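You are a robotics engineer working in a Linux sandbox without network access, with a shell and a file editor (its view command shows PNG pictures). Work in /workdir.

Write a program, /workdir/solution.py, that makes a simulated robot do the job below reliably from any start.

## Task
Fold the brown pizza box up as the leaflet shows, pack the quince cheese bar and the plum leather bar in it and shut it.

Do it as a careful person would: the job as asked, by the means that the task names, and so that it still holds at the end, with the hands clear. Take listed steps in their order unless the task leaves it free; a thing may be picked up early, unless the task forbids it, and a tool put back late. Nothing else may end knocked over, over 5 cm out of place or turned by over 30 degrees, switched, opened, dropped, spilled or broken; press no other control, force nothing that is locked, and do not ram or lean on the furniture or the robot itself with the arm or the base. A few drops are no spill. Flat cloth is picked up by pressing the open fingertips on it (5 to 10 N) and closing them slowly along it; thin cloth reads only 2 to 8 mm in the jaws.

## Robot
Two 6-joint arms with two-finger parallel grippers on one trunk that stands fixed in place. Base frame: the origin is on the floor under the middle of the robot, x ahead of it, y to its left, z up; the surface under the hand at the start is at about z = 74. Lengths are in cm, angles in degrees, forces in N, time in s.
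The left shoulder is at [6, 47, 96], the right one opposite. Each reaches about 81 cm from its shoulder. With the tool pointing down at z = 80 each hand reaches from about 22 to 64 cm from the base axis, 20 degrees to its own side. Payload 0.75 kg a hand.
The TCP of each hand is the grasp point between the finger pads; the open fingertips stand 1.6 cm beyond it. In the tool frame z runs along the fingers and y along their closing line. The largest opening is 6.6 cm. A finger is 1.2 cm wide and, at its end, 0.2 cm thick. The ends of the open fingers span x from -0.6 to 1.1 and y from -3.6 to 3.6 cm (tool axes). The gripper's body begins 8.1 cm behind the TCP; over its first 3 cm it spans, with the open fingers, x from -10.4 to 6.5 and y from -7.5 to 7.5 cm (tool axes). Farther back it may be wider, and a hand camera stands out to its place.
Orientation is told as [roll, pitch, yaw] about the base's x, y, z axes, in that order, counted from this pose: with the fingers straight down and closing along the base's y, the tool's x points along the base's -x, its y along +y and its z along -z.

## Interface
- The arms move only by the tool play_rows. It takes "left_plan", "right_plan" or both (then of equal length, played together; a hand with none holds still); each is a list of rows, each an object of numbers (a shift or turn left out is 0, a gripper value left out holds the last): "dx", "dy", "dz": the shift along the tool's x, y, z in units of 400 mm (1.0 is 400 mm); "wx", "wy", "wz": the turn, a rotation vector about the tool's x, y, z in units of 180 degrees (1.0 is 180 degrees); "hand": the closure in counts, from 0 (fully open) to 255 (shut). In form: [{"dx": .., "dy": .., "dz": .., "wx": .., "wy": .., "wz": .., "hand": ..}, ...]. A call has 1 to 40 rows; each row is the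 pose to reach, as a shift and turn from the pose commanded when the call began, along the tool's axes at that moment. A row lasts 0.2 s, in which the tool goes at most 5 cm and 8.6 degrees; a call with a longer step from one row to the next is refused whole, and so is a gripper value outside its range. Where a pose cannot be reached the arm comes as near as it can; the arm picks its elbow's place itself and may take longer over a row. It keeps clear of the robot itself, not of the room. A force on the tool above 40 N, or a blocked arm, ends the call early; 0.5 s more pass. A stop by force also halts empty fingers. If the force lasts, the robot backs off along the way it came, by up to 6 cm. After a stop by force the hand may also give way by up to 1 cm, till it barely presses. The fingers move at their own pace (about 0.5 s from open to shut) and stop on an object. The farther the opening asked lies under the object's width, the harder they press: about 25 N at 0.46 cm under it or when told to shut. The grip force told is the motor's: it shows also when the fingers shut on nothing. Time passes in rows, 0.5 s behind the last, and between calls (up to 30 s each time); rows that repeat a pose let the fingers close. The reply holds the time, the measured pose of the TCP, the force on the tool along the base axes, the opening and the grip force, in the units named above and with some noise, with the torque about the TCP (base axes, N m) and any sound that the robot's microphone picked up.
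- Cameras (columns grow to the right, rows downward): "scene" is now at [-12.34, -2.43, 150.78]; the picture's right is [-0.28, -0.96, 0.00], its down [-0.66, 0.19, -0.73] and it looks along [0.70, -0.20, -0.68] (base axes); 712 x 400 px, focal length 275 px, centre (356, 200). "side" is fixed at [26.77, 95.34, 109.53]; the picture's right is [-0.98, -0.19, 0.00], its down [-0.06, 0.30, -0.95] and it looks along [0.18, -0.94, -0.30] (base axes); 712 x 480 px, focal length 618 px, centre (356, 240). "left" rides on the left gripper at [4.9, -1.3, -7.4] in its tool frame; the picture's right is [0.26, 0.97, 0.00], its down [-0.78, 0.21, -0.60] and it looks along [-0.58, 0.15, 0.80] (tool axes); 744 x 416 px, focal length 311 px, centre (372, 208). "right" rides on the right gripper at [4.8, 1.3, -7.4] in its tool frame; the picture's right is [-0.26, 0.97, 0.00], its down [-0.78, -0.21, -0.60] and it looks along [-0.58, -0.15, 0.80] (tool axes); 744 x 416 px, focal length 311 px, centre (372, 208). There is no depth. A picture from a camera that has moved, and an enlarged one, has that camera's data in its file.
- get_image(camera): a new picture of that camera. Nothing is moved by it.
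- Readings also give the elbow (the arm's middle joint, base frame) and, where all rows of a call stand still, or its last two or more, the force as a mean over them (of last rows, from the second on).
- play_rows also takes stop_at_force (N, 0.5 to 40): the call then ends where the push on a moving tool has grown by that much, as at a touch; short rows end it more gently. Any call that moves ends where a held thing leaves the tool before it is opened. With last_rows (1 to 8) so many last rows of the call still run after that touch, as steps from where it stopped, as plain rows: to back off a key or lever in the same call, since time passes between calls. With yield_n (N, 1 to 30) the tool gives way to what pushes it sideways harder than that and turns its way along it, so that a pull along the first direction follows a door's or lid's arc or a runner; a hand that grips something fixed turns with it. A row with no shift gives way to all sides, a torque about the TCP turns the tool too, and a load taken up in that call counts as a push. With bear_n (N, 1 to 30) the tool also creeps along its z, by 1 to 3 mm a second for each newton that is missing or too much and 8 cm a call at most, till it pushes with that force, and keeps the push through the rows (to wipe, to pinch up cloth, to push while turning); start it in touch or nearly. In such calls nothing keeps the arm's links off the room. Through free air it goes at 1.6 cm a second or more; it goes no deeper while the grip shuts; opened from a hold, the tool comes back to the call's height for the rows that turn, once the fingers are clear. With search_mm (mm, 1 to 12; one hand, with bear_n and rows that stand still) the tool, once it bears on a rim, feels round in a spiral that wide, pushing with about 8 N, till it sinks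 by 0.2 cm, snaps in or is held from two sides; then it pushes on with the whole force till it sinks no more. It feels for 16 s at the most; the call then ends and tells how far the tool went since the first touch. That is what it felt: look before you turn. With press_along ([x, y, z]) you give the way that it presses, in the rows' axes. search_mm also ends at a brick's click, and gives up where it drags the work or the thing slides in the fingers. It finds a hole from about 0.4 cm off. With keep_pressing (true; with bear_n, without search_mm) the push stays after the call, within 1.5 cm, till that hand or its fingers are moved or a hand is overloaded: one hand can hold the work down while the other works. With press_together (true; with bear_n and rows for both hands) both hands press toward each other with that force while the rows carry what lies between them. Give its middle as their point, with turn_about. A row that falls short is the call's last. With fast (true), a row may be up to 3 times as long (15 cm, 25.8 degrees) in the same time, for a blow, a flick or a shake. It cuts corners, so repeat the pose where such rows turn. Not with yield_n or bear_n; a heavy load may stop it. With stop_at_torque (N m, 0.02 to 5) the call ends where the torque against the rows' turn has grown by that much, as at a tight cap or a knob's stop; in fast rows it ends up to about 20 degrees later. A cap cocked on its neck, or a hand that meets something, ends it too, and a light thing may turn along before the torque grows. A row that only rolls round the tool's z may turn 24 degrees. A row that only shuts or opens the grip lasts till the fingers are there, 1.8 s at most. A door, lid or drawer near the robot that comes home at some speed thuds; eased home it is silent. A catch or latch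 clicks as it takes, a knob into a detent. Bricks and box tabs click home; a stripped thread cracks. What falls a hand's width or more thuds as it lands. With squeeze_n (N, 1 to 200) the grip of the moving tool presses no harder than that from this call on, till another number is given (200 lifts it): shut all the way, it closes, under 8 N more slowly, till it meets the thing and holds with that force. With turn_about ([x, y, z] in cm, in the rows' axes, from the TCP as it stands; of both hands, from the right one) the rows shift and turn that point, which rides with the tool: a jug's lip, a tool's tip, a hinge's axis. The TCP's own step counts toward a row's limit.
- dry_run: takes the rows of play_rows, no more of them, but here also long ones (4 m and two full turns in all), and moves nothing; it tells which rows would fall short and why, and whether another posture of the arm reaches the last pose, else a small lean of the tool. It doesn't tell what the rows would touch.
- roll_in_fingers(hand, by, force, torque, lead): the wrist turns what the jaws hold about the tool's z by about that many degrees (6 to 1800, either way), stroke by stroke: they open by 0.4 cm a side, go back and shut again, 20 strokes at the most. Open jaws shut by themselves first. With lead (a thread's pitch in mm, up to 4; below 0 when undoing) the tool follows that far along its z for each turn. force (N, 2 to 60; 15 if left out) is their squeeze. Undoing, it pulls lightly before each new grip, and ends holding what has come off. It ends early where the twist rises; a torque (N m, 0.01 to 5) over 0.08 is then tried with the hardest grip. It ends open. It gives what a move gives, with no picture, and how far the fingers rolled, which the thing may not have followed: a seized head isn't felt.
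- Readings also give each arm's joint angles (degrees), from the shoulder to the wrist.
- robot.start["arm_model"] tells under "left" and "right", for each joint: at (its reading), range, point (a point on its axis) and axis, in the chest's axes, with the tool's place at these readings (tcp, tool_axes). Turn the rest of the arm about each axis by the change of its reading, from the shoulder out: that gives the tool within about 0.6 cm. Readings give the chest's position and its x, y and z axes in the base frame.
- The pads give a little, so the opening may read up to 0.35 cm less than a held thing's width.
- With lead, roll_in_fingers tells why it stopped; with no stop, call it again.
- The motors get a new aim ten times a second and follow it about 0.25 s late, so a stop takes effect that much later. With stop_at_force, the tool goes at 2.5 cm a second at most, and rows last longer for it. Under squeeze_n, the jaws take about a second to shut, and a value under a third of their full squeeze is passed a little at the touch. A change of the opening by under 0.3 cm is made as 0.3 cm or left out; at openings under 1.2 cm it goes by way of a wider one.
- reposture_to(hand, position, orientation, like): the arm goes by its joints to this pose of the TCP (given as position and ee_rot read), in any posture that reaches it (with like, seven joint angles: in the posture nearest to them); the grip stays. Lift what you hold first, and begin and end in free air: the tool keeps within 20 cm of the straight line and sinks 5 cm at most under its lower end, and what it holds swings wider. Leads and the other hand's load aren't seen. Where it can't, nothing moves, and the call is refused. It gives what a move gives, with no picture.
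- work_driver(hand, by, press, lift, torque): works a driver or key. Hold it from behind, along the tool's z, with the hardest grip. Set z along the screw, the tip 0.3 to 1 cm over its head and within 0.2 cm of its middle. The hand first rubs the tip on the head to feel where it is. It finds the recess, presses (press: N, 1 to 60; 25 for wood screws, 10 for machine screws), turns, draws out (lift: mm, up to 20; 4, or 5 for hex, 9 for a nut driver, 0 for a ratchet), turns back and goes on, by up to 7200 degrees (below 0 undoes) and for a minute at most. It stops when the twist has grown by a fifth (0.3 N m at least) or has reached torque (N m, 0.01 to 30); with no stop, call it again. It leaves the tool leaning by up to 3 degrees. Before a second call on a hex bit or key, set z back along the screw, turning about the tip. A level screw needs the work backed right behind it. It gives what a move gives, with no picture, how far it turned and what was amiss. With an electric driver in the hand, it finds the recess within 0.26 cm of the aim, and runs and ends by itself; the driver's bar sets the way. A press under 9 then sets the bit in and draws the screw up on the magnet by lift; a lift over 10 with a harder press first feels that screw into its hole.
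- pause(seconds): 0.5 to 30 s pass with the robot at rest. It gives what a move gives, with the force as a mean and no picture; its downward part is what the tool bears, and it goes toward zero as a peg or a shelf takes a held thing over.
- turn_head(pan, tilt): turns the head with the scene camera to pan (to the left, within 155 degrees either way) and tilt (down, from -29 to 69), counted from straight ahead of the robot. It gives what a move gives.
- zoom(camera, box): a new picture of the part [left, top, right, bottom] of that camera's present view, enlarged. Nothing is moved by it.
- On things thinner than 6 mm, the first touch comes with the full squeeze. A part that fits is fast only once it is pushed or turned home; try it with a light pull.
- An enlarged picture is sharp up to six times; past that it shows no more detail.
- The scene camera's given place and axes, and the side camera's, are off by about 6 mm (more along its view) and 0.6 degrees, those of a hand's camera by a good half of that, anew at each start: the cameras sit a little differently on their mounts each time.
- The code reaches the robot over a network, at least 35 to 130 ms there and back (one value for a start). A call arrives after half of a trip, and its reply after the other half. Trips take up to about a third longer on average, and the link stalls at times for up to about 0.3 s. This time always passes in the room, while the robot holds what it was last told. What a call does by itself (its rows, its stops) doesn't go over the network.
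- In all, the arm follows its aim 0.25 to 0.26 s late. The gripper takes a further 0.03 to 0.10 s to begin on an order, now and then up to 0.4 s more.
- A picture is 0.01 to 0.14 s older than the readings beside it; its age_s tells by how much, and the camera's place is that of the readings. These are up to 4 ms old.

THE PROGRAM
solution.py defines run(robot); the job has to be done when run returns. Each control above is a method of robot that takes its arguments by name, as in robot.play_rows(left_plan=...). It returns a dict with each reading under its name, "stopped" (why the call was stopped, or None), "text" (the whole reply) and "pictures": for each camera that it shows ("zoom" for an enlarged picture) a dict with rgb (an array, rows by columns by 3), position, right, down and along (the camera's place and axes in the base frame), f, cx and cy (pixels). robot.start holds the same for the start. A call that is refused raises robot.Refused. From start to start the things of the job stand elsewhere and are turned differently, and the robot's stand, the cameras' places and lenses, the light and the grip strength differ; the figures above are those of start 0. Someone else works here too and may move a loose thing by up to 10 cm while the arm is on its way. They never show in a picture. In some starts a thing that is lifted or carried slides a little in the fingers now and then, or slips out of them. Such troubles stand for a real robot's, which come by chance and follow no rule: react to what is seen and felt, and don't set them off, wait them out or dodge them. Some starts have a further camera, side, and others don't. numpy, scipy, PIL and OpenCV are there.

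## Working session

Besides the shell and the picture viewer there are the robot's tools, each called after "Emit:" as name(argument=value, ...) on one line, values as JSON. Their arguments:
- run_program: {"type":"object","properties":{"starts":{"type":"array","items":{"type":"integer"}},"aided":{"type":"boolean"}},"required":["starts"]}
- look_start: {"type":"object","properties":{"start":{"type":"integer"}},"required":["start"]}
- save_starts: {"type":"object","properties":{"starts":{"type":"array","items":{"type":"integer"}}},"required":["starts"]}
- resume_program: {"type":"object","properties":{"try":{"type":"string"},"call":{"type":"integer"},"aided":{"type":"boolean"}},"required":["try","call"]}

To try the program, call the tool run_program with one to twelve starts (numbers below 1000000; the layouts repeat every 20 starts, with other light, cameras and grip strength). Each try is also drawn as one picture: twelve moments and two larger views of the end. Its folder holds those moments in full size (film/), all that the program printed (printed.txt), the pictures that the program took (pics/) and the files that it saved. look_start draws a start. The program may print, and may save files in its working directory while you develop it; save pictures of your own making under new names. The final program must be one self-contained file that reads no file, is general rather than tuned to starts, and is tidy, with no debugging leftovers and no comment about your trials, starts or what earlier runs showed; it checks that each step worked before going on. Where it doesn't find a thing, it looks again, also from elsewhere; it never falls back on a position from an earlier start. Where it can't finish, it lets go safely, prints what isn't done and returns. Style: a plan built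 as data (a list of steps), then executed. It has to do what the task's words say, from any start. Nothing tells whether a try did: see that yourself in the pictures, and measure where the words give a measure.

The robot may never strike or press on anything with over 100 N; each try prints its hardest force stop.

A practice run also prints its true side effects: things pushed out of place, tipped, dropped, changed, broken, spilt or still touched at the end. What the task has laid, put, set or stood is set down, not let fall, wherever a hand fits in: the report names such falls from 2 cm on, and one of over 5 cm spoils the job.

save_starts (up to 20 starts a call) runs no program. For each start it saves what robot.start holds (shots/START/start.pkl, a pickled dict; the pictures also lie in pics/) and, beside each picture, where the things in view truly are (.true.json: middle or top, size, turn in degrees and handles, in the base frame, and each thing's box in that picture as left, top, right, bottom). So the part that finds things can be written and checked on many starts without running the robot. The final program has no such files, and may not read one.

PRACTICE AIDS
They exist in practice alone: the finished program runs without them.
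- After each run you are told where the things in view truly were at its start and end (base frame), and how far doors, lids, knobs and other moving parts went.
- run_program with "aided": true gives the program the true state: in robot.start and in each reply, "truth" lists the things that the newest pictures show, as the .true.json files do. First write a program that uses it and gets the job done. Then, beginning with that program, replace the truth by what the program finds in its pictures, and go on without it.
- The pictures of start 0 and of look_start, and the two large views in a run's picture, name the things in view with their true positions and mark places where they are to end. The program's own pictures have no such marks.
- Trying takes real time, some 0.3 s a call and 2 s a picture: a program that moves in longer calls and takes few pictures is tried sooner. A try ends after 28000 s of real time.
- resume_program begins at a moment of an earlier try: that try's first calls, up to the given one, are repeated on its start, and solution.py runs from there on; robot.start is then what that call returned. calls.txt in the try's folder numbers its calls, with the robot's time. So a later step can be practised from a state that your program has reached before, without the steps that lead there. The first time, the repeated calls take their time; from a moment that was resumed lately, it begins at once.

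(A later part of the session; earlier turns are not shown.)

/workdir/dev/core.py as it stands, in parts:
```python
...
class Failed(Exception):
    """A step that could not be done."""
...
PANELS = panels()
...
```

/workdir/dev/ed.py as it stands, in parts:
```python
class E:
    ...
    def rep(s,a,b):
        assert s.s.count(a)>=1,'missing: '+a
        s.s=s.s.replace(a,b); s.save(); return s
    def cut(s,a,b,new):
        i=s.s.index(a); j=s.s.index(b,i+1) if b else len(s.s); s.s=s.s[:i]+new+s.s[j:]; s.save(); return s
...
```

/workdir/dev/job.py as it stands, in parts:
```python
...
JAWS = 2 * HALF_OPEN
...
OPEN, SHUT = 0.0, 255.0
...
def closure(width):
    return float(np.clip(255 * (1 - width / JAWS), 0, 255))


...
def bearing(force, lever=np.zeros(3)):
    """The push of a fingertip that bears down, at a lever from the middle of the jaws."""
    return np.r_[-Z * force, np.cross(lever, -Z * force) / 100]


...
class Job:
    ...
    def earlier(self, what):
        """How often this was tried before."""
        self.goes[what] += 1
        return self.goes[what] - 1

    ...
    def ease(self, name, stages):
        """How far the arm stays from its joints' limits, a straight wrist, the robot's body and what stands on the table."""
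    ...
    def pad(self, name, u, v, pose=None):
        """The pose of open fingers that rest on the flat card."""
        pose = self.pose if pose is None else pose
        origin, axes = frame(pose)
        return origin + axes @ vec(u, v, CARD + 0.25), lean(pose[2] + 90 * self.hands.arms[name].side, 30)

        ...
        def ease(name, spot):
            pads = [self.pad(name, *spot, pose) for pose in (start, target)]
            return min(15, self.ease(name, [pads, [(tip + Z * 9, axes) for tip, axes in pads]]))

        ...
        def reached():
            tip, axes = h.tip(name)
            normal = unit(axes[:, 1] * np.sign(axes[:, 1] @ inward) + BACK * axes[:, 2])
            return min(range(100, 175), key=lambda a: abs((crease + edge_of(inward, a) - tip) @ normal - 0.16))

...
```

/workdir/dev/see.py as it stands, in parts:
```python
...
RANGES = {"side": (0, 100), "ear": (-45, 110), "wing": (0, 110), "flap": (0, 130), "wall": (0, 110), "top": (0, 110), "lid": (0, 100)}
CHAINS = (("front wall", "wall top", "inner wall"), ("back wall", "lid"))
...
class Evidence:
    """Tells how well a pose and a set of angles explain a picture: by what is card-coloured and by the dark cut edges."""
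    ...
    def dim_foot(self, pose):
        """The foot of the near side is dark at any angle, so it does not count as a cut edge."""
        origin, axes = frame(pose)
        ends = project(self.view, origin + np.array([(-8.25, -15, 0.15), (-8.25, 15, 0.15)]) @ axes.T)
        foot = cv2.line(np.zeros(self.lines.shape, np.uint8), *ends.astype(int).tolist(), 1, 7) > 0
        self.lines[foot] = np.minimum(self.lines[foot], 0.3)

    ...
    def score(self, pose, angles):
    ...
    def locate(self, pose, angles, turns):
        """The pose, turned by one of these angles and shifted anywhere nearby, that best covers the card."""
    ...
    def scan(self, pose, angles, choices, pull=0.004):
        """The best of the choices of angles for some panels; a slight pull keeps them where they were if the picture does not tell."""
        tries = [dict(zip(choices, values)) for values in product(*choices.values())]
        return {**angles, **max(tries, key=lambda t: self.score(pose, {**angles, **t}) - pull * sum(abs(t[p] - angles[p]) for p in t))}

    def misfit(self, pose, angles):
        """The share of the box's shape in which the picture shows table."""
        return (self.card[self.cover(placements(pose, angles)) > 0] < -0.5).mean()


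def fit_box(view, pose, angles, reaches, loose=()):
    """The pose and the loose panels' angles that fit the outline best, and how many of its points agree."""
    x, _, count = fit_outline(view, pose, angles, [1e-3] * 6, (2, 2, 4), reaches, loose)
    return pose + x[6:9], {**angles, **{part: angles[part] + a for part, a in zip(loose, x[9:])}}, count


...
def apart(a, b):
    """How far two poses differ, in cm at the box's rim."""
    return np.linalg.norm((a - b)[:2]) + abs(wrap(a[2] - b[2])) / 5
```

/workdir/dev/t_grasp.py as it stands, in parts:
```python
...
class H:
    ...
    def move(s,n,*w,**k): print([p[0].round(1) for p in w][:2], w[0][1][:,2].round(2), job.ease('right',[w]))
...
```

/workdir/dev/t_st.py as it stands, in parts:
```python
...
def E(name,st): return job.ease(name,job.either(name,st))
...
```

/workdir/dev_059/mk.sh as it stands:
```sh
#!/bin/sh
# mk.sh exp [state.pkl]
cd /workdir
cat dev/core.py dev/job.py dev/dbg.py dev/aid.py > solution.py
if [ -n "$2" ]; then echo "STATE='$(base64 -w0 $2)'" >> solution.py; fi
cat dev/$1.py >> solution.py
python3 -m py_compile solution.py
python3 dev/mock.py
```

```bash
cd /workdir; cat dev/mk.sh dev/o.sh dev/x1.py; cat dev/dbg.py; grep -n "== .*shut the lid" runs/077_*/out.txt runs/077_*/printed.txt 2>/dev/null | head -40
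```

```text
#!/bin/sh
# mk.sh extra ["try:call try:call ..."] [python line]
cd /workdir
cat dev/core.py dev/see.py dev/job.py dev/dbg.py dev/$1.py > solution.py
if [ -n "$2" ]; then echo "STATES={}" >> solution.py
for s in $2; do d=runs/${s%:*}; n=${s#*:}; t=$(grep -m1 "^== \[$n\]" $d/out.txt | sed 's/.* t=\([0-9]*\).*/\1/')
echo "STATES[$t]='$(base64 -w0 $d/state_$n.pkl)'" >> solution.py; done; fi
if [ -n "$3" ]; then echo "$3" >> solution.py; fi
python3 -m py_compile solution.py
#!/bin/sh
# o.sh try from to : compact log
awk -v a=$2 -v b=$3 'match($0,/\[[0-9]+\]/){n=substr($0,RSTART+1,RLENGTH-2)+0} n>=a&&n<=b' /workdir/runs/$1/out.txt | grep -v '^    [lr] ' | sed -e 's/stopped in row/row/' -e 's/  */ /g' -e "${4:-}" | cut -c1-${W:-150}
def fold_front(self):
    h = self.hands
    self.bring("walls")
    self.hold(15, left=self.pad("left", 0, 2))
    rise, tuck = self.approach("right", self.roll_way(), 0.15)
    self.expect({"front wall": 50, "wall top": 40, "inner wall": 30})
    h.move("right", *rise[:11], pace=1.2, spin=3, squeeze_n=200); show(h, "r", "right")
    for k in range(11,len(rise),5): h.move("right", *rise[k:k+5], pace=1.2, spin=3); show(h, "r", "right")
    self.lift("left")
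    self.park("left")
    for k in range(0,len(tuck),5): h.move("right", *tuck[k:k+5], pace=1.2, spin=3); show(h, "t", "right")
    self.seat_tabs()
    raise SystemExit
PLAN[9]=PLAN[9]._replace(act=fold_front,goes=1)


import pickle, base64, sys
np.set_printoptions(precision=2, suppress=True, linewidth=200)
F0=lambda a:','.join(f'{x:.0f}' for x in a)
F1=lambda a:','.join(f'{x:.1f}' for x in a)
F2=lambda a:','.join(f'{x:.2f}' for x in a)
import builtins
def print(*a,**k):
    if MOCK: return builtins.print(*a,**k)
    with open('out.txt','a') as f: builtins.print(*a,file=f,**k)
    if str(a[0]).startswith(('Could','Not done','ALL','The box','STOP')): builtins.print(f'[{NCALL[0]}]',' '.join(map(str,a))[:130])
TRUTH={}; NCALL=[0]; MOCK=False; LOG=[]; FRESH=set()
def _nm(n): return n.replace('brown pizza box ','').replace('left ','near ').replace('right ','far ')
def _truth(r):
    if 'truth' in r: TRUTH.update({_nm(t['name']):t for t in r['truth']}); FRESH.clear(); FRESH.update(_nm(t['name']) for t in r['truth'])
_call=Hands.call
def call(s,control,**k):
    r=_call(s,control,**k); NCALL[0]+=1; _truth(r)
    extra=[l for l in r['text'].split('\n') if l.strip() and not l.startswith(('stop','time_s','left_','right_','chest','head','left joints','right joints'))]
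    if control in('play_rows','pause','reposture_to') and (extra or r['stopped']): print(f'  [{NCALL[0]}] TEXT',str(r['stopped'])[:50 if 'left the' in str(r['stopped']) else 100],*[e[:200] for e in extra])
    if control=='play_rows' and r['stopped'] and 'left the' not in r['stopped']: show(s,'at stop',*[n for n in PARK if n+'_plan' in k])
    return r
Hands.call=call
AB=lambda n:''.join(w[0] for w in n.split()).upper().replace('FS','FaS')
def angles():
    b=TRUTH.get('brown pizza box')
    return '| '+' '.join(f"{AB(n)}={t['now']:.0f}" for n,t in sorted(TRUTH.items()) if abs(t.get('now',0))>2.5)+(f" @{F1(b['centre'][:2])} {b['yaw']:.0f} t{b['tilt']}" if b else '')
def show(h,tag,*names):
    s=f'  [{NCALL[0]}] {tag}'
    for n in names: s+=f" {n[0]}:e {F1(h.tip(n)[0]-h.goal(n)[0])} F {F0(h.reply[n+'_ft_force'])} o{h.reply[n+'_opening']}"
    print(s,angles())
def true_pose():
    M={'brown pizza box':(0,0),'back wall':(0,11.57),'front wall':(0,-11.57),'inner wall':(0,-18.02),'near back ear':(-11.05,11.26),'near front ear':(-11.05,-11.26),'far back ear':(11.05,11.26),'far front ear':(11.05,-11.26),'near side':(-11.06,0),'far side':(11.06,0),'lid':(0,22.63),'wall top':(0,-14.81),'near lid wing':(-9.95,22.98),'far lid wing':(9.95,22.98)}
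    T=TRUTH; n=[k for k in M if k in FRESH and T[k]['centre'][2]<74.25]; b=T['brown pizza box']
    if len(n)<3:
        if 'lid' in FRESH and T['lid']['centre'][2]<80: d=np.subtract(T['lid']['centre'],b['centre']); return vec(*b['centre'][:2],np.degrees(np.arctan2(-d[0],d[1])))
        return vec(*b['centre'][:2],b['yaw'])
    a=np.array([complex(*M[k]) for k in n]); b=np.array([complex(*T[k]['centre'][:2]) for k in n])
    r=((b-b.mean())*(a-a.mean()).conj()).sum(); r/=abs(r); c=b.mean()-r*a.mean()
    return vec(c.real,c.imag,np.degrees(np.angle(r)))
def to_mine(job,p):
    a,b=job.gauge
    return vec(*(b[:2]+rot(Z,b[2]-a[2])[:2,:2]@(vec(*p[:2])-a[:2])),p[2]+b[2]-a[2])
def strip(o):
    if isinstance(o,dict) and not isinstance(o,Counter): return {k:(np.zeros(v.shape[:2]+(0,)) if k=='rgb' else strip(v)) for k,v in o.items()}
    if isinstance(o,(list,tuple)): return type(o)(strip(v) for v in o)
    return o
def log(kind,job,**more):
    LOG.append(strip(dict(kind=kind,n=NCALL[0],pose=job.pose,angles=dict(job.angles),unsure=set(job.unsure),truth=(to_mine(job,true_pose()),{p:TRUTH[p]['now'] for p in PANELS if p in TRUTH and 'now' in TRUTH[p]},set(FRESH)) if TRUTH and hasattr(job,'gauge') else None,**more)))
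    if not MOCK: pickle.dump(LOG,open('log.pkl','wb'))
def mark(job,step):
    print(f'== [{NCALL[0]}] {step.what} t={job.hands.reply["time_s"]:.0f}',angles())
    st=dict(arms={n:strip(vars(a)) for n,a in job.hands.arms.items()},job=strip({k:v for k,v in vars(job).items() if k!='hands'}),n=NCALL[0],step=K[0])
    for k in('table','room'):
        if st['job'][k] is not None: st['job'][k]=st['job'][k].astype(np.float16 if k=='room' else bool)
    import zlib
    if not MOCK: open(f'state_{NCALL[0]}.pkl','wb').write(zlib.compress(pickle.dumps(st)))
    if step.what.startswith(STOP): print('STOP'); raise SystemExit
def note(job,name):
    if NOTES and not MOCK: log('hand',job,view=job.hands.picture(name),name=name)
def note_look(job,view): log('look',job,view=view)
def note_seen(job,ang,misfit):
    s=' '.join(f"{AB(p)}={ang[p]:.0f}"+(f"({TRUTH[p]['now']:.0f})" if p in TRUTH and abs(TRUTH[p].get('now',0)-ang[p])>2.5 else '') for p in PANELS if p in job.unsure or (abs(TRUTH.get(p,{}).get('now',ang[p])-ang[p])>2.5))
    print(f'  [{NCALL[0]}] look',F1(job.pose),'err',F1(job.pose-to_mine(job,true_pose())) if TRUTH else '',f'mis {misfit:.3f}',s)
def note_confirm(job,view,here,stayed,there,moved):
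    log('confirm',job,view=view)
    if apart(here,job.pose)>.4 or apart(there,job.pose)>.6 or stayed<60: print(f'  [{NCALL[0]}] confirm',F1(here-job.pose),stayed,F1(there-job.pose),moved)
def note_sight(job,name,x,count,spread): print('   ',name[0],count,F1(x[:6]),F2(np.sqrt(np.diag(spread))))
def note_fit(job,sights,mounts,misses):
    if TRUTH: job.gauge=(true_pose(),job.pose)
    print('  cal',len(sights),'pose',job.pose,true_pose() if TRUTH else '','rms',np.sqrt((misses**2).mean(0)),*[F1(a.offset) for a in job.hands.arms.values()]); log('cal',job,sights=sights,mounts=mounts)
def note_bar(job,name,place,score):
    t=TRUTH.get(name); print('  bar',name[0],F1(place),f'{score:.2f}','true',F1(to_mine(job,(*t['centre'][:2],(t['yaw'])%180-90))) if t and hasattr(job,'gauge') else '')
K=[-1]
_co=carry_out
def carry_out(job,step): K[0]+=1; return _co(job,step)
STOP=('-',); NOTES=False
_run=run
def run(robot):
    global Job,PLAN
    _truth(robot.start)
    try:
        if 'STATES' not in globals(): return _run(robot)
        STATE=STATES[min(STATES,key=lambda t:abs(t-robot.start['time_s']))]
        import zlib
        st=pickle.loads(zlib.decompress(base64.b64decode(STATE))); robot.start.setdefault('pictures',{}).update({n:st['arms'][n]['mount'] for n in PARK}); job=Job(robot); vars(job).update(st['job']); NCALL[0]=st['n']
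        if job.room is not None: job.room=job.room.astype(np.float32)
        for n,a in job.hands.arms.items(): vars(a).update(st['arms'][n])
        K[0]=st['step']-1
        for step in PLAN[st['step']:]:
            if not carry_out(job,step): print('Not done',step.what); return
        print('ALL DONE',angles())
    except SystemExit: pass
runs/077_start1/out.txt:202:== [662] shut the lid t=1256 | BW=10 FBE=92 FFE=90 FLW=94 FaS=89 FW=90 IW=97 LF=73 NBE=91 NFE=90 NLW=102 NS=90 WT=83 @35.2,-12.5 4 t0
runs/077_start11/out.txt:192:== [631] shut the lid t=1178 | BW=10 FBE=92 FFE=90 FLW=94 FaS=89 FW=90 IW=96 LF=71 NBE=91 NFE=90 NLW=94 NS=89 WT=83 @35.0,-13.2 3 t0
runs/077_start11/out.txt:198:== [649] shut the lid t=1208 | BW=10 FBE=92 FFE=90 FLW=94 FaS=89 FW=90 IW=96 LF=71 NBE=91 NFE=90 NLW=94 NS=89 WT=83 @34.8,-13.3 3 t0
runs/077_start11/out.txt:207:== [680] shut the lid t=1254 | BW=10 FBE=92 FFE=90 FLW=94 FaS=89 FW=90 IW=96 LF=71 NBE=91 NFE=90 NLW=94 NS=89 WT=83 @35.6,-12.2 6 t0
runs/077_start13/out.txt:232:== [720] shut the lid t=1350 | BW=10 FBE=91 FFE=90 FLW=96 FaS=89 FW=90 IW=95 LF=72 NBE=91 NFE=90 NLW=100 NS=89 WT=84 @35.0,-12.8 4 t0
runs/077_start13/out.txt:238:== [736] shut the lid t=1379 | BW=10 FBE=91 FFE=90 FLW=96 FaS=89 FW=90 IW=95 LF=72 NBE=91 NFE=90 NLW=100 NS=89 WT=84 @35.0,-12.8 4 t0
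runs/077_start13/out.txt:246:== [763] shut the lid t=1423 | BW=10 FBE=91 FFE=90 FLW=96 FaS=89 FW=90 IW=95 LF=72 NBE=91 NFE=90 NLW=100 NS=89 WT=84 @35.2,-12.9 5 t0
runs/077_start13/out.txt:252:== [780] shut the lid t=1453 | BW=10 FBE=91 FFE=90 FLW=96 FaS=89 FW=90 IW=95 LF=72 NBE=91 NFE=90 NLW=100 NS=89 WT=84 @35.2,-12.9 5 t0
runs/077_start15/out.txt:198:== [620] shut the lid t=1231 | BW=10 FBE=92 FFE=90 FLW=92 FaS=89 FW=90 IW=100 LF=71 NBE=92 NFE=90 NLW=90 NS=89 WT=80 @34.7,-13.1 3 t0
runs/077_start15/out.txt:204:== [636] shut the lid t=1261 | BW=10 FBE=92 FFE=90 FLW=92 FaS=89 FW=90 IW=100 LF=71 NBE=92 NFE=90 NLW=90 NS=89 WT=80 @34.6,-13.0 3 t0
runs/077_start15/out.txt:213:== [667] shut the lid t=1310 | BW=10 FBE=92 FFE=90 FLW=92 FaS=89 FW=90 IW=99 LF=71 NBE=92 NFE=90 NLW=90 NS=89 WT=80 @36.3,-12.0 6 t0
runs/077_start19/out.txt:195:== [635] shut the lid t=1257 | BW=10 FBE=92 FFE=90 FLW=94 FaS=89 FW=90 IW=97 LF=73 NBE=94 NFE=90 NLW=93 NS=89 WT=83 @35.1,-12.6 3 t0
runs/077_start3/out.txt:208:== [675] shut the lid t=1280 | BW=9 FBE=91 FFE=90 FLW=94 FaS=89 FW=90 IW=95 LF=72 NBE=91 NFE=90 NLW=100 NS=90 WT=85 @35.5,-13.1 5 t0
runs/077_start3/out.txt:214:== [692] shut the lid t=1310 | BW=9 FBE=91 FFE=90 FLW=94 FaS=89 FW=90 IW=95 LF=72 NBE=91 NFE=90 NLW=100 NS=90 WT=84 @35.5,-13.1 5 t0
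runs/077_start5/out.txt:203:== [637] shut the lid t=1223 | BW=9 FBE=91 FFE=90 FLW=96 FaS=90 FW=90 IW=97 LF=75 NBE=92 NFE=90 NLW=102 NS=89 WT=82 @34.8,-12.9 3 t0
runs/077_start5/out.txt:209:== [654] shut the lid t=1253 | BW=9 FBE=91 FFE=90 FLW=96 FaS=90 FW=90 IW=97 LF=75 NBE=92 NFE=90 NLW=102 NS=89 WT=82 @34.8,-12.8 3 t0
runs/077_start5/out.txt:217:== [681] shut the lid t=1297 | BW=9 FBE=91 FFE=90 FLW=96 FaS=90 FW=90 IW=97 LF=75 NBE=92 NFE=90 NLW=102 NS=89 WT=82 @35.0,-12.3 5 t0
runs/077_start5/out.txt:223:== [698] shut the lid t=1327 | BW=9 FBE=91 FFE=90 FLW=96 FaS=90 FW=90 IW=97 LF=75 NBE=92 NFE=90 NLW=102 NS=89 WT=82 @35.0,-12.3 5 t0
runs/077_start6/out.txt:193:== [612] shut the lid t=1170 | BW=10 FBE=92 FFE=90 FLW=94 FaS=90 FW=90 IW=96 LF=74 NBE=91 NFE=90 NLW=101 NS=89 WT=83 @34.7,-12.8 5 t0
runs/077_start6/out.txt:199:== [629] shut the lid t=1199 | BW=10 FBE=92 FFE=90 FLW=94 FaS=90 FW=90 IW=97 LF=74 NBE=91 NFE=90 NLW=101 NS=89 WT=83 @34.6,-12.9 5 t0
runs/077_start8/out.txt:201:== [627] shut the lid t=1237 | BW=9 FBE=91 FFE=90 FLW=93 FaS=90 FW=90 IW=95 LF=74 NBE=92 NFE=90 NLW=100 NS=89 WT=84 @35.1,-13.0 5 t0
runs/077_start8/out.txt:207:== [645] shut the lid t=1268 | BW=9 FBE=91 FFE=90 FLW=93 FaS=90 FW=90 IW=95 LF=74 NBE=91 NFE=90 NLW=100 NS=89 WT=84 @35.0,-12.9 5 t0
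runs/077_start8/out.txt:215:== [669] shut the lid t=1310 | BW=9 FBE=91 FFE=90 FLW=93 FaS=90 FW=90 IW=95 LF=74 NBE=91 NFE=90 NLW=100 NS=89 WT=84 @35.9,-12.2 6 t0
runs/077_start8/out.txt:221:== [687] shut the lid t=1342 | BW=9 FBE=91 FFE=90 FLW=93 FaS=90 FW=90 IW=95 LF=74 NBE=91 NFE=90 NLW=100 NS=89 WT=84 @35.9,-12.1 6 t0
runs/077_start9/out.txt:218:== [697] shut the lid t=1299 | BW=10 FBE=92 FFE=90 FLW=95 FaS=90 FW=90 IW=96 LF=69 NBE=91 NFE=90 NLW=92 NS=89 WT=83 @34.3,-12.8 4 t0
```

```bash
cd /workdir; grep -n "^class Hands" dev/core.py; awk '/^class Hands/,/^# -----/' dev/core.py
```

```text
193:class Hands:
class Hands:
    """Moves the fingertips through true poses: a way is a list of (tip, axes, closure), with a push if they bear on something."""

    def __init__(self, robot):
        self.robot, self.reply, self.clicks = robot, robot.start, 0
        self.arms = {name: Arm(name) for name in ("left", "right")}
        for name, arm in self.arms.items():
            self.resume(name)
            view, (tcp, axes) = robot.start["pictures"][name], self.read(name)
            arm.mount = arm.camera = placed(view, axes.T @ (view["position"] - tcp), axes.T @ axes_of(view))

    def call(self, control, **arguments):
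        reply = getattr(self.robot, control)(**arguments)
        if "left_position" in reply:
            self.reply = reply
        self.clicks += reply["text"].count("click")
        return reply

    def read(self, name):
        axes = Rotation.from_euler("xyz", self.reply[name + "_ee_rot"], degrees=True).as_matrix() @ DOWN
        return vec(*self.reply[name + "_position"]), axes

    def opening(self, name):
        return self.reply[name + "_opening"]

    def motors(self, name):
        told = np.delete(self.reply[name + "_joint angles"], 2)
        q = self.arms[name].inverse(*self.read(name), told)
        return told if q is None or np.abs(q - told).max() > 3 else q

    def tip(self, name):
        return self.arms[name].tip_of(self.motors(name))

    def goal(self, name):
        return self.arms[name].tip_of(self.arms[name].aim)

    def resume(self, name):
        self.arms[name].restart(self.read(name), self.motors(name))
        self.arms[name].lost = True

    def command(self, name, tcp, axes, like):
        """Commands a pose outright, whatever a stop has made of the last command."""
        angles = Rotation.from_matrix(axes @ DOWN.T).as_euler("xyz", degrees=True)
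        reply = self.call("reposture_to", hand=name, position=tcp.tolist(), orientation=angles.tolist(),
                          like=np.insert(like, 2, 0).tolist())
        if reply["stopped"]:
            for other in self.arms:
                self.resume(other)
            raise Failed(reply["stopped"])
        self.arms[name].sent, self.arms[name].lost = (tcp, axes), False

    def bear_again(self, name):
        """A stop of one hand takes the command from the other, too: this puts it back, with its push."""
        arm = self.arms[name]
        push = arm.push
        self.command(name, *arm.order(arm.aim, FREE), self.motors(name))
        if push.any():
            self.move(name, self.goal(name) + (None, push))

    def reposture(self, name, tip, axes):
        arm = self.arms[name]
        q = arm.motors_at(tip, axes)
        self.command(name, *arm.forward(q), q)
        arm.restart(arm.sent, self.motors(name))

    def straight(self, name, way, pace=3.5, spin=6.0):
        """Motor angles, row by row, for straight moves of the tip."""
        arm, (tip0, axes0), rows = self.arms[name], self.goal(name), []
        q, push0 = arm.aim, arm.push
        for tip, axes, closure, *push in way:
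            axes, push = axes0 if axes is None else axes, push[0] if push else FREE
            swing = rotvec(axes0.T @ axes)
            n = int(np.ceil(max(1, np.linalg.norm(tip - tip0) / pace, np.linalg.norm(swing) / spin,
                                np.linalg.norm((push - push0)[:3]) / 4) - 1e-6))
            for t in np.arange(1, n + 1) / n:
                q = arm.motors_at(tip0 + (tip - tip0) * t, axes0 @ turn(swing * t), q)
                rows.append((q, closure, push0 + (push - push0) * t))
            tip0, axes0, push0 = tip, axes, push
        return rows

    def curved(self, name, tip, axes, closure):
        """Motor angles, row by row, for a move by the joints through free air that sinks no lower than its ends."""
        arm, rows = self.arms[name], []
        q0, q1, floor = arm.aim, arm.motors_at(tip, axes), min(tip[2], self.goal(name)[0][2])
        arm.trim = np.zeros(6)
        poses = [arm.forward(q0 + (q1 - q0) * t) for t in np.linspace(0, 1, 9)]
        n = int(np.ceil(8 * max(max(np.linalg.norm(b[0] - a[0]) / 3.4, np.linalg.norm(rotvec(a[1].T @ b[1])) / 6.5)
                                for a, b in zip(poses, poses[1:])) + 1e-6))
        for t in np.arange(1, n + 1) / n:
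            q = q0 + (q1 - q0) * t
            tcp, turned = arm.forward(q)
            raised = arm.inverse(tcp + Z * max(0.0, floor - arm.tip_of(q)[0][2]), turned, q)
            rows.append((raised if margin(raised) > 1 else q, closure, FREE))
        return rows

    def play(self, rows, jolts=0, **options):
        """Plays rows of motor angles for one hand or both; goes on where card slips from the jaws, and after so many stops by force."""
        n = max(len(r) for r in rows.values())
        orders = {name: [self.arms[name].order(q, push) + (closure,) for q, closure, push in r + r[-1:] * (n - len(r))]
                  for name, r in rows.items()}
        while orders[next(iter(rows))]:
            orders = in_steps({name: self.arms[name].sent for name in rows}, orders)
            plans = {name + "_plan": plan_rows(self.arms[name].sent, orders[name][:40]) for name in rows}
            reply = self.call("play_rows", **plans, **options)
            slipped = re.search(r"row (\d+).*(left the tool" + "|passed its limit" * (jolts > 0) + ")", reply["stopped"] or "")
            jolts -= "passed its limit" in (reply["stopped"] or "")
            if reply["stopped"]:
                for name in self.arms.keys() - rows.keys():
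                    self.bear_again(name)
            if not slipped and (reply["stopped"] or "short by" in reply["text"]):
                for name in rows:
                    self.resume(name)
                raise Failed(reply["stopped"] or "a hand fell short of its place")
            for name in rows:
                done = int(slipped[1]) if slipped else 40
                self.arms[name].sent = orders[name][:done][-1][:2]
                if slipped:
                    self.command(name, *self.arms[name].sent, self.motors(name))
                orders[name] = orders[name][done:]

    def move(self, name, *way, pace=3.5, spin=6.0, **options):
        self.play({name: self.straight(name, way, pace, spin)}, **options)

    def swing(self, **goals):
        self.play({name: self.curved(name, *goal) for name, goal in goals.items()})

    def settle(self, *names, within=0.08, rounds=4):
        """Nudges the joints of free hands till the readings agree with the aim."""
        for _ in range(rounds):
            rows = {}
            for name in names:
                arm = self.arms[name]
                if np.linalg.norm(self.tip(name)[0] - self.goal(name)[0]) > within:
                    miss = arm.aim - self.motors(name)
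                    large = np.abs(miss) > vec(0.04, 0.04, 0.05, 0.15, 0.1, 0.4)
                    arm.trim = arm.trim + np.clip(miss, -1.5, 1.5) * large
                    arm.way = np.where(large, np.sign(miss), arm.way)
                    rows[name] = [(arm.aim, None, arm.push)]
            if not rows:
                return
            self.play(rows)

    def picture(self, camera):
        view = self.call("get_image", camera=camera)["pictures"][camera]
        return dict(self.arms[camera].view(self.motors(camera)), rgb=view["rgb"]) if camera in self.arms else view


# ---------------------------------------------------------------- cameras
```

```bash
cd /workdir; cat dev/see.py
```

```text
# ---------------------------------------------------------------- the table and the bars
BAR_LONG, BAR_WIDE, BAR_HIGH = 9.5, 4.6, 1.7
QUINCE, PLUM = "quince cheese bar", "plum leather bar"
# The mix of red, green and blue in which each bar stands out, and the level that parts it from all else.
BAR_HUES = {QUINCE: (vec(0, 1, -1), 0.15), PLUM: (vec(0.5, -1, 0.5), 0.06)}
MAP_FROM, MAP_CELL, MAP_SIZE = vec(15, -60), 0.5, (130, 260)


def chroma(rgb):
    soft = cv2.GaussianBlur(rgb.astype(np.float32), (0, 0), 0.7)
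    return soft / (soft.sum(2, keepdims=True) + 20)


def ground(corner, cell, size, high=0.0):
    """A grid of points on a level."""
    steps = [corner[k] + cell * np.arange(size[k]) for k in (0, 1)]
    return np.stack(np.meshgrid(*steps, [TABLE + high], indexing="ij"), -1)[:, :, 0]


def oblong(place, long, wide):
    return place[:2] + np.array([(1, 1), (-1, 1), (-1, -1), (1, -1)]) * (long / 2, wide / 2) @ rot(Z, place[2])[:2, :2].T


def drawn(outlines, corner=MAP_FROM, cell=MAP_CELL, size=MAP_SIZE):
    """The cells of a grid that lie in any of these outlines."""
    cells = np.zeros(size, np.uint8)
    for outline in outlines:
        cv2.fillPoly(cells, [np.round((outline[:, :2] - corner)[:, ::-1] / cell * 16).astype(np.int32)], 1, shift=4)
    return cells > 0


def distance_to(cells):
    return cv2.distanceTransform((~cells).astype(np.uint8), cv2.DIST_L2, 5) * MAP_CELL


def on_map(values, points):
    i, j = np.clip(np.round((points[:, :2] - MAP_FROM) / MAP_CELL).astype(int), 0, np.subtract(MAP_SIZE, 1)).T
    return values[i, j]


def panel_outlines(pose, angles):
    return [origin + np.c_[corners, 0 * corners[:, 0]] @ axes.T
            for origin, axes, (*_, corners) in zip(*placements(pose, angles), PANELS.values())]


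def map_table(view, known):
    """Which cells of the map are table, and how far each is from what stands on it; the known outlines count as table."""
    pixels, beside = project(view, ground(MAP_FROM, MAP_CELL, MAP_SIZE)), distance_to(drawn(known))
    blue, light = sample(chroma(view["rgb"]) @ (Z - X).astype(np.float32), pixels), sample(brightness(view["rgb"]), pixels)
    ring = (beside > 2) & (beside < 6)
    table = ((blue > np.median(blue[ring]) - 0.055) & (light > 0.55 * np.median(light[ring]))) | (beside < 2)
    table = cv2.morphologyEx(table.astype(np.uint8), cv2.MORPH_OPEN, np.ones((5, 5), np.uint8))
    table = cv2.morphologyEx(table, cv2.MORPH_CLOSE, np.ones((3, 3), np.uint8))
    hull = cv2.fillConvexPoly(np.zeros_like(table), cv2.convexHull(cv2.findNonZero(table)), 1)
    standing = cv2.morphologyEx(hull - table, cv2.MORPH_OPEN, np.ones((13, 13), np.uint8)) > 0
    return table > 0, distance_to(standing) - distance_to(~standing)


def search_bar(view, name, middle, reach, cell):
    """The place (x, y, yaw) at which a bar's shape best covers its colour, and how well it does."""
    mix, level = BAR_HUES[name]
    half = int(7 / cell)
    size = 2 * (int(reach / cell) + half) + 1
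    corner = middle[:2] - cell * (size // 2)
    grid = ground(corner, cell, (size, size), BAR_HIGH / 2)
    like = np.clip((sample(chroma(view["rgb"]), project(view, grid)) @ mix.astype(np.float32) - level) / 0.06 + 0.5, 0, 1) * in_view(view, grid)
    best = (-1.0, None)
    for yaw in range(-90, 90, 3):
        bar, label, around = (drawn([oblong(vec(0, 0, yaw), *sizes)], -cell * half, cell, (2 * half + 1,) * 2)
                              for sizes in ((BAR_LONG, BAR_WIDE), (4, BAR_WIDE + 3), (BAR_LONG + 3, BAR_WIDE + 3)))
        ends, rim = bar & ~label, around & ~bar
        shape = (ends + 0.3 * (bar & label) - rim) / ends.sum()
        score = cv2.matchTemplate(like.astype(np.float32), shape.astype(np.float32), cv2.TM_CCORR)
        score = cv2.GaussianBlur(score, (0, 0), 0.25 / cell)
        i, j = np.unravel_index(score.argmax(), score.shape)
        if score[i, j] > best[0]:
            best = score[i, j], np.r_[grid[i + half, j + half, :2], yaw]
    return best[1], best[0]


# ---------------------------------------------------------------- the folds as a picture shows them
SLABS = [np.array([(u, v, z) for u, v in corners for z in (0, CARD)]) for *_, corners in PANELS.values()]
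RANGES = {"side": (0, 100), "ear": (-45, 110), "wing": (0, 110), "flap": (0, 130), "wall": (0, 110), "top": (0, 110), "lid": (0, 100)}
CHAINS = (("front wall", "wall top", "inner wall"), ("back wall", "lid"))


def fluted_edges():
    """Which rim points lie on cut edges across the flutes; those show as dark dashed lines."""
    beyond = (RIM_POINT + 0.12 * RIM_OUT)[:, :2].astype(np.float32)
    joined = [any(cv2.pointPolygonTest(corners.astype(np.float32), point.tolist(), False) > 0 for *_, corners in PANELS.values()) for point in beyond]
    return np.flatnonzero((np.abs(RIM_ALONG[:, 1]) > 0.6) & (RIM_POINT[:, 2] < CARD / 2) & ~np.array(joined))


FLUTED = fluted_edges()


class Evidence:
    """Tells how well a pose and a set of angles explain a picture: by what is card-coloured and by the dark cut edges."""

    def __init__(self, view):
        self.view, colours = view, chroma(view["rgb"])
        warm = colours[..., 0] - colours[..., 2]
        card, table = np.percentile(warm[warm > 0.02], 60), np.percentile(warm[warm < 0.02], 20)
        light = np.log(brightness(view["rgb"]) + 10)
        lit = np.clip((light - np.median(light[warm > card]) + 0.65) / 0.2, 0, 1)
        self.card = (np.clip(2 * warm / card - 0.4, 0, 1) - np.clip(2 * warm / table - 0.4, 0, 1) * lit).astype(np.float32)
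        self.card[colours @ BAR_HUES[PLUM][0] > BAR_HUES[PLUM][1]] = 0
        lines = cv2.morphologyEx(light, cv2.MORPH_BLACKHAT, np.ones((5, 5), np.uint8))
        self.lines = cv2.GaussianBlur(np.clip(lines / 0.35, 0, 1), (0, 0), 0.7)

    def dim_foot(self, pose):
        """The foot of the near side is dark at any angle, so it does not count as a cut edge."""
        origin, axes = frame(pose)
        ends = project(self.view, origin + np.array([(-8.25, -15, 0.15), (-8.25, 15, 0.15)]) @ axes.T)
        foot = cv2.line(np.zeros(self.lines.shape, np.uint8), *ends.astype(int).tolist(), 1, 7) > 0
        self.lines[foot] = np.minimum(self.lines[foot], 0.3)

    def cover(self, placement):
        mask = np.zeros(self.card.shape, np.uint8)
        for origin, axes, slab in zip(*placement, SLABS):
            corners = np.round((project(self.view, origin + slab @ axes.T) - 1) * 16).astype(np.int32)
            cv2.fillConvexPoly(mask, cv2.convexHull(corners), 1, shift=4)
        return cv2.erode(mask, np.ones((2, 2), np.uint8))

    def score(self, pose, angles):
        view, placement = self.view, placements(pose, angles)
        axes = placement[1][RIM_PANEL[FLUTED]]
        points = rim_points(placement, FLUTED) + axes[:, :, 2] * (CARD / 2 - 0.02)
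        rays, pixels = points - view["position"], project(view, points)
        depth = rays @ view["along"]
        facing = -np.einsum("nij,nj,ni->n", axes, RIM_OUT[FLUTED], rays) / depth
        shown = np.flatnonzero((facing > 0.2) & in_view(view, points))
        shown = shown[depth_of_card(view, placement, pixels[shown]) > depth[shown] - 0.3]
        dark = sample(self.lines, pixels[None, shown])[0] if len(shown) else 0.0
        pixel = (frame(pose)[0] - view["position"]) @ view["along"] / view["f"]
        return pixel ** 2 * float(np.vdot(self.card, self.cover(placement))) + 0.6 * ((dark - 0.2) * np.minimum(facing[shown], 0.8)).sum()

    def locate(self, pose, angles, turns):
        """The pose, turned by one of these angles and shifted anywhere nearby, that best covers the card."""
        card, best = cv2.copyMakeBorder(self.card[::4, ::4], *[30] * 4, cv2.BORDER_CONSTANT), (-np.inf, pose)
        middle = np.r_[pose[:2], TABLE]
        pixels_per_cm = (project(self.view, middle + np.array([X, Y])) - project(self.view, middle)).T
        for yaw in turns:
            turned = pose + (0, 0, yaw)
            score = cv2.matchTemplate(card, self.cover(placements(turned, angles))[::4, ::4].astype(np.float32), cv2.TM_CCORR)
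            i, j = np.unravel_index(score.argmax(), score.shape)
            if score[i, j] > best[0]:
                best = score[i, j], turned + np.r_[np.linalg.solve(pixels_per_cm, 4 * vec(j - 30, i - 30)), 0]
        return best[1]

    def scan(self, pose, angles, choices, pull=0.004):
        """The best of the choices of angles for some panels; a slight pull keeps them where they were if the picture does not tell."""
        tries = [dict(zip(choices, values)) for values in product(*choices.values())]
        return {**angles, **max(tries, key=lambda t: self.score(pose, {**angles, **t}) - pull * sum(abs(t[p] - angles[p]) for p in t))}

    def misfit(self, pose, angles):
        """The share of the box's shape in which the picture shows table."""
        return (self.card[self.cover(placements(pose, angles)) > 0] < -0.5).mean()


def fit_box(view, pose, angles, reaches, loose=()):
    """The pose and the loose panels' angles that fit the outline best, and how many of its points agree."""
    x, _, count = fit_outline(view, pose, angles, [1e-3] * 6, (2, 2, 4), reaches, loose)
    return pose + x[6:9], {**angles, **{part: angles[part] + a for part, a in zip(loose, x[9:])}}, count


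def measure_box(view, pose, angles, unsure, turns):
    """The box's pose and angles in a picture, from where they were expected, and the misfit; unsure panels are sought at any angle."""
    evidence = Evidence(view)
    parts = [part for part in PANELS if part in unsure]
    bent = [part for part in PANELS if part in unsure or abs(angles[part]) > 3]

    def span(part, step):
        return np.r_[angles[part], np.arange(*RANGES[part.split()[-1]], step)]

    pose = fit_box(view, evidence.locate(pose, angles, turns), angles, (16, 8, 4), bent)[0]
    evidence.dim_foot(pose)
    for chain in CHAINS:
        if unsure.issuperset(chain):
            angles = evidence.scan(pose, angles, {part: span(part, 22.0) for part in chain})
    for _ in range(2):
        for part in parts:
            angles = evidence.scan(pose, angles, {part: span(part, 2.0)})
        pose = fit_box(view, pose, angles, (6, 3, 3), bent)[0]
    for part in bent:
        angles = evidence.scan(pose, angles, {part: angles[part] + np.arange(-8, 8.1, 1.0)}, 0.004 if part in unsure else 0.06)
    pose, angles, count = fit_box(view, pose, angles, (3, 3), bent)
    return pose, angles, evidence.misfit(pose, angles) if count > 40 else 1.0


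def apart(a, b):
    """How far two poses differ, in cm at the box's rim."""
    return np.linalg.norm((a - b)[:2]) + abs(wrap(a[2] - b[2])) / 5
```

```bash
cd /workdir; W=220 sh dev/o.sh 077_start9 660 700 | sed -e 's/| BW.*@/| @/' ; grep -h " put " runs/077_*/out.txt | sed -e 's/| BW.*@/| @/' | cut -c1-120
```

```text
 [660] put r:e 0.1,0.1,0.3 F -7,-12,6 o4.58 | @34.2,-12.9 6 t0
 [663] look 35.6,-12.8,5.3 err 0.1,0.1,-0.1 mis 0.001 WT=89(83) IW=104(96)
 bar q 38.6,-12.0,-81.0 0.72 true 38.4,-11.8,-84.5
 bar p 32.2,-44.0,0.0 0.88 true 32.2,-44.3,-0.5
 bar q 38.6,-12.0,-81.0 0.73 true 38.4,-11.8,-84.5
 bar p 32.2,-44.0,0.0 0.88 true 32.2,-44.3,-0.5
== [665] pack the plum leather bar t=1250 | @34.6,-12.7 5 t0
 bar p 32.4,-44.2,-3.0 0.71 true 32.2,-44.3,-0.5
 [671] carry r:e 0.3,0.3,-0.1 F -3,0,3 o0.0 | @34.6,-12.7 5 t0
Could not pack the plum leather bar at this go: the plum leather bar is not between the fingers
 [675] look 35.6,-12.8,5.3 err 0.1,0.1,-0.1 mis 0.001 WT=91(83) IW=105(96)
 bar q 38.6,-12.0,-81.0 0.73 true 38.4,-11.8,-84.5
 bar p 23.8,-40.8,-18.0 0.46 true 23.4,-41.6,-1.5
== [676] pack the plum leather bar t=1268 | @34.6,-12.7 5 t0
 bar p 23.2,-41.6,0.0 0.88 true 23.4,-41.6,-1.5
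 bar p 23.2,-41.6,0.0 0.88 true 23.4,-41.6,-1.5
 [686] carry r:e -0.0,-0.1,-0.2 F -0,-1,6 o4.58 | @34.6,-12.7 5 t0
 [687] carry r:e -0.4,-0.3,-0.1 F -7,-4,3 o4.58 | @34.6,-12.7 5 t0
 [688] carry r:e -0.2,-0.5,-0.4 F -7,-8,-1 o4.58 | @34.6,-12.7 5 t0
 [689] put r:e -0.0,-0.3,0.0 F -1,-2,10 o4.58 | @34.6,-12.7 5 t0
 [690] TEXT row 1 (right hand): the force on the tool passed its limit at 40 N (the readings are from
 [690] at stop r:e -0.2,-0.4,-9.5 F -4,-3,0 o5.57 | @34.6,-12.7 5 t0
Could not pack the plum leather bar at this go: row 1 (right hand): the force on the tool passed its limit at 40 N (the readings are from after the stop); the commanded pose is now the measured one
 [696] look 35.3,-12.9,4.2 err 0.0,0.1,-0.1 mis 0.003 WT=89(83) IW=104(96)
 bar q 39.4,-11.6,-81.0 0.69 true 39.0,-11.6,-79.5
 bar p 33.0,-13.6,-90.0 0.86 true 32.7,-13.5,-85.5
== [697] shut the lid t=1299 | @34.3,-12.8 4 t0
  [65] put r:e -0.1,-0.5,-0.0 F -6,-4,7 o4.77 |  @28.3,23.7 15 t0
  [77] put r:e 0.1,-0.2,-0.1 F -1,-1,6 o4.58 |  @28.3,23.7 15 t0
  [646] put r:e -0.0,-0.2,-0.1 F -1,-0,4 o4.67 | @35.1,-12.5 4 t0
  [658] put r:e -0.1,-0.1,0.1 F -5,-6,8 o4.58 | @35.2,-12.5 5 t0
  [64] put r:e 0.1,-0.1,0.3 F -12,-6,6 o4.69 |  @37.1,17.1 18 t0
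  [77] put r:e 0.0,0.0,0.2 F 1,0,8 o4.58 |  @37.1,17.1 18 t0
  [614] put r:e -0.1,0.1,0.4 F 1,1,6 o4.58 | @35.0,-13.3 3 t0
  [627] put r:e 0.3,0.4,0.4 F -3,-4,10 o4.58 | @35.0,-13.2 3 t0
  [69] put r:e -0.1,-0.1,-0.2 F -0,-0,6 o4.59 |  @46.0,1.3 -4 t0
  [80] put r:e 0.1,-0.0,0.2 F 2,1,6 o4.59 |  @46.0,1.3 -4 t0
  [703] put r:e -0.1,0.0,-0.0 F 1,1,7 o4.59 | @35.1,-12.7 5 t0
  [716] put r:e 0.0,0.1,0.1 F 1,0,8 o4.59 | @35.0,-12.7 5 t0
  [72] put r:e -0.2,0.1,-0.1 F -2,-0,6 o4.59 |  @39.4,14.0 30 t0
  [85] put r:e 0.0,-0.2,0.1 F 0,0,6 o4.67 |  @39.4,14.0 30 t0
  [65] put r:e -0.3,-0.1,-0.1 F -6,-2,5 o4.58 |  @36.3,11.7 7 t0
  [80] put r:e -0.2,-0.1,-0.0 F -4,-2,7 o4.58 |  @36.3,11.7 7 t0
  [601] put r:e -0.1,0.1,0.1 F 1,2,3 o4.58 | @34.9,-13.0 4 t0
  [616] put r:e -0.1,0.1,-0.1 F 1,1,2 o4.58 | @34.9,-13.0 4 t0
  [68] put r:e -0.6,-0.2,-0.3 F -5,-1,5 o4.58 |  @32.2,7.8 18 t0
  [67] put r:e -0.1,-0.1,0.1 F 2,1,4 o4.77 |  @37.9,13.7 21 t0
  [82] put r:e -0.2,-0.0,0.0 F -4,-1,4 o4.58 |  @37.9,13.7 21 t0
  [618] put r:e -0.2,0.2,0.1 F 1,1,8 o4.58 | @35.4,-12.5 4 t0
  [631] put r:e -0.4,-0.2,-0.0 F -6,-6,10 o4.58 | @35.4,-12.5 4 t0
  [69] put r:e -0.0,0.0,0.2 F -3,-1,8 o4.58 |  @32.0,10.5 -17 t0
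  [81] put r:e -0.2,-0.2,0.0 F -6,-2,7 o4.6 |  @32.0,10.5 -17 t0
  [658] put r:e -0.0,0.0,0.2 F 2,1,5 o4.67 | @35.5,-13.0 5 t0
  [671] put r:e -0.2,0.2,-0.1 F 1,2,3 o4.58 | @35.5,-13.0 5 t0
  [67] put r:e -0.1,-0.1,-0.1 F -10,-6,8 o4.77 |  @44.6,8.8 -21 t0
  [85] put r:e -0.4,-0.2,-0.1 F -5,-3,10 o4.58 |  @44.6,8.8 -21 t0
  [620] put r:e -0.1,0.0,-0.0 F 1,1,7 o4.61 | @34.9,-12.8 4 t0
  [633] put r:e -0.1,-0.0,0.1 F -7,-6,10 o4.58 | @34.9,-12.8 4 t0
  [70] put r:e 0.1,-0.0,0.0 F 3,0,5 o4.59 |  @42.8,10.5 11 t0
  [579] put r:e 0.0,0.0,0.2 F 1,0,7 o4.59 | @34.9,-12.8 5 t0
  [593] put r:e 0.1,-0.2,0.0 F -14,-7,6 o4.77 | @34.9,-12.8 5 t0
  [608] put r:e -0.0,-0.0,-0.0 F -1,-0,7 o4.59 | @34.9,-12.8 5 t0
  [65] put r:e 0.0,-0.2,-0.0 F 2,0,5 o4.6 |  @26.9,13.7 16 t0
  [76] put r:e -0.0,-0.0,0.2 F -3,-2,6 o4.58 |  @26.9,13.7 16 t0
  [610] put r:e -0.2,0.1,-0.0 F 2,1,6 o4.65 | @35.1,-12.9 5 t0
  [623] put r:e -0.0,0.1,0.1 F -1,-1,6 o4.6 | @35.1,-13.0 5 t0
  [67] put r:e 0.3,-0.0,0.1 F -1,-1,10 o4.58 |  @30.3,10.4 -27 t0
  [646] put r:e -0.0,-0.1,-0.1 F -17,-13,10 o4.8 | @34.2,-12.9 6 t0
  [660] put r:e 0.1,0.1,0.3 F -7,-12,6 o4.58 | @34.2,-12.9 6 t0
  [689] put r:e -0.0,-0.3,0.0 F -1,-2,10 o4.58 | @34.6,-12.7 5 t0
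```

```bash
cd /workdir
python3 - <<'E'
import sys; sys.path.insert(0,'/workdir/dev'); from ed import E
j=E('job')
j.rep('wall, lid = min(self.angles["back wall"] - 7, 80), min(self.angles["lid"], 40)','wall, lid = np.clip(self.angles["back wall"] - 5, 5, 80), np.clip(self.angles["lid"], 0, 40)')
j.cut('    widths = np.r_[np.linspace(shape[-1, 1], JAWS, 7), JAWS]','    return ([pose(first, JAWS, OPEN, 0.7)]','''    back = [(t, w) for t, w, _ in shape[:2:-3]]
    back += [(back[-1][0], w) for w in np.r_[np.linspace(back[-1][1], JAWS, 3)[1:], JAWS]]
    leave = [pose(t, w, closure(before))[:3] + (bearing(force / 2),) for (_, before), (t, w) in zip(back, back[1:])]
    leave += [pose(back[-1][0], JAWS, OPEN, up) for up in (0.6, 7.0)]
''')
j.rep('(goal - reached()) / 1.5), 0.7, 3)','(goal - reached()) / 2.2), 0.7, 3)')
j.rep('start, 151 + 2 * sign + min(self.earlier(part), 2))','start, 149.25 + 0.75 * sign + min(self.earlier(part), 2))')
j.rep('{"far side": 85.5, "near side": 83.5}','{"far side": 83, "near side": 81}')
j.rep('''        self.pose, self.angles, self.bars = None, dict.fromkeys(PANELS, 0.0), {}
''','''        self.pose, self.bars = None, {}
        self.angles, self.last_seen = dict.fromkeys(PANELS, 0.0), dict.fromkeys(PANELS, 0.0)
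''')
j.rep('''            self.pose, angles, misfit = measure_box(view, self.pose, self.angles, self.unsure, range(-swing, swing + 1, 2))
''','''            guesses = [self.angles, self.last_seen] if self.troubled else [self.angles]
            self.pose, angles, misfit = measure_box(view, self.pose, guesses, self.unsure, range(-swing, swing + 1, 2))
''')
j.rep('''                self.angles, self.unsure = angles, set()
''','''                self.angles, self.last_seen, self.unsure = angles, dict(angles), set()
''')
j.rep('''        ways = {name: [self.pad(name, *spot)] for name, spot in spots.items()}
''','''        spots = {name: spot for name, spot in spots.items() if ease(name, spot) > 3}
        if not spots:
            raise Failed("the box is out of reach")
        ways = {name: [self.pad(name, *spot)] for name, spot in spots.items()}
''')
j.rep('''[pose(target, target[3] + low - 0.15, ajar)] * 3 + [pose(target, 10, ajar)])''','''[pose(target, target[3] + low + 0.1, grip) for grip in (SHUT, ajar, ajar, ajar)] + [pose(target, 10, ajar)])''')
j.rep('''        h.move("right", *leave, pace=1.5)

    def room_needed''','''        h.move("right", *leave, pace=1.5, jolts=1)

    def room_needed''')
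s=E('see')
s.cut('def measure_box(','def apart(','''def measure_from(evidence, pose, angles, unsure, turns):
    """The box's pose and angles, sought from a guess, and how many points of its outline agree; unsure panels are sought at any angle."""
    view = evidence.view
    parts = [part for part in PANELS if part in unsure]
    bent = [part for part in PANELS if part in unsure or abs(angles[part]) > 3]

    def span(part, step):
        return np.r_[angles[part], np.arange(*RANGES[part.split()[-1]], step)]

    pose = fit_box(view, evidence.locate(pose, angles, turns), angles, (16, 8, 4), bent)[0]
    evidence.dim_foot(pose)
    for chain in CHAINS:
        if unsure.issuperset(chain):
            angles = evidence.scan(pose, angles, {part: span(part, 22.0) for part in chain})
    for _ in range(2):
        for part in parts:
            angles = evidence.scan(pose, angles, {part: span(part, 2.0)})
        pose = fit_box(view, pose, angles, (6, 3, 3), bent)[0]
    for part in bent:
        angles = evidence.scan(pose, angles, {part: angles[part] + np.arange(-8, 8.1, 1.0)}, 0.004 if part in unsure else 0.06)
    return fit_box(view, pose, angles, (3, 3), bent)


def measure_box(view, pose, guesses, unsure, turns):
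    """The box's pose and angles in a picture, from the best of some guesses at its angles, and the misfit."""
    evidence = Evidence(view)
    found = [measure_from(evidence, pose, guess, unsure, turns) for guess in guesses]
    pose, angles, count = max(found, key=lambda result: evidence.score(*result[:2]))
    return pose, angles, evidence.misfit(pose, angles) if count > 40 else 1.0


''')
E
cat dev/ed.py; grep -n "measure_box" dev/*.py; sed -i 's/for n,a in job.hands.arms.items(): vars(a).update(st\[.arms.\]\[n\])/&\n        if "last_seen" not in st["job"]: job.last_seen=dict(job.angles)/' dev/dbg.py; grep -n last_seen dev/dbg.py; cat dev/t_st.py
```

```text
class E:
    def __init__(s,f): s.f='/workdir/dev/'+f+'.py'; s.s=open(s.f).read()
    def rep(s,a,b):
        assert s.s.count(a)>=1,'missing: '+a
        s.s=s.s.replace(a,b); s.save(); return s
    def cut(s,a,b,new):
        i=s.s.index(a); j=s.s.index(b,i+1) if b else len(s.s); s.s=s.s[:i]+new+s.s[j:]; s.save(); return s
    def save(s): open(s.f,'w').write(s.s)
dev/job.py:280:            self.pose, angles, misfit = measure_box(view, self.pose, guesses, self.unsure, range(-swing, swing + 1, 2))
dev/see.py:192:def measure_box(view, pose, guesses, unsure, turns):
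dev/t_look.py:6:    pose,ang,n,fit=measure_box(e['view'],e['pose'],A,e['unsure'])
90:        if "last_seen" not in st["job"]: job.last_seen=dict(job.angles)
import sys,pickle,zlib
exec(open('/workdir/dev/core.py').read()); exec(open('/workdir/dev/see.py').read()); exec(open('/workdir/dev/job.py').read())
job=Job.__new__(Job); job.room=np.full(MAP_SIZE,30.)
job.hands=Hands.__new__(Hands); job.hands.arms={n:Arm(n) for n in PARK}
def E(name,st): return job.ease(name,job.either(name,st))
def crush(sign):
    name="left" if sign>0 else "right"; c,i=job.at(sign*SIDE_AT,sign*4),job.way(-sign,0)
    return E(name,[[cam_pose(c,i,10 if sign>0 else 20,a,0,u) for a,u in((50,4),(50,0),(80,0),(110,0),(130,0),(145,0),(156,0))]])
def prise(sign):
    name="left" if sign>0 else "right"
    return E(name,[s[::5]+s[-1:] for s in prise_stages(job.at(sign*SIDE_AT,sign*10.6),job.way(-sign,0),14 if sign>0 else 20,-1.5)])
def stroke(sign):
    name="left" if sign>0 else "right"; r=[]
    for start in(20,52):
        anchor=min(JAWS-(WALL*cosd(start-2)+(0.15-TAPER*WALL)*sind(start-2))-0.6,5.2)
        r.append(E(name,[s[::5]+s[-1:] for s in stroke_stages(job.at(sign*SIDE_AT,sign*6.3),job.way(-sign,0),6 if sign>0 else 20,WALL,start,152,anchor,52,12)]))
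    return min(r)
sign=int(sys.argv[1]); xs=range(35,44) if sign<0 else range(28,38)
for f in(crush,):
    print(f.__name__,*xs)
    for y in((-8,-5,-2,1) if sign<0 else (-1,2,5,8)):
        row=[]
        for x in xs:
            v=[]
            for yaw in((3,12) if sign<0 else (0,8)): job.pose=vec(x,y,yaw); v.append(f(sign))
            row.append(f'{max(min(v),-9):3.0f}')
        print(f'{y:3d}',*row)
```

```bash
cd /workdir; export OMP_NUM_THREADS=1 OPENBLAS_NUM_THREADS=1; sh dev/mk.sh plain && timeout 550 python3 dev/mock.py 1 2>&1 | tail -12 | cut -c1-200; sh dev/mk.sh plain "077_start11:631 077_start13:720 077_start5:637 077_start9:697 077_start19:635 077_start3:675"; ls -la solution.py
```

```text
1 plays 554 p [ 56. -12.  90.] q [ 56. -25.  90.] ok
-rw-r--r-- 1 agent agent 262448 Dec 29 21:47 solution.py
```

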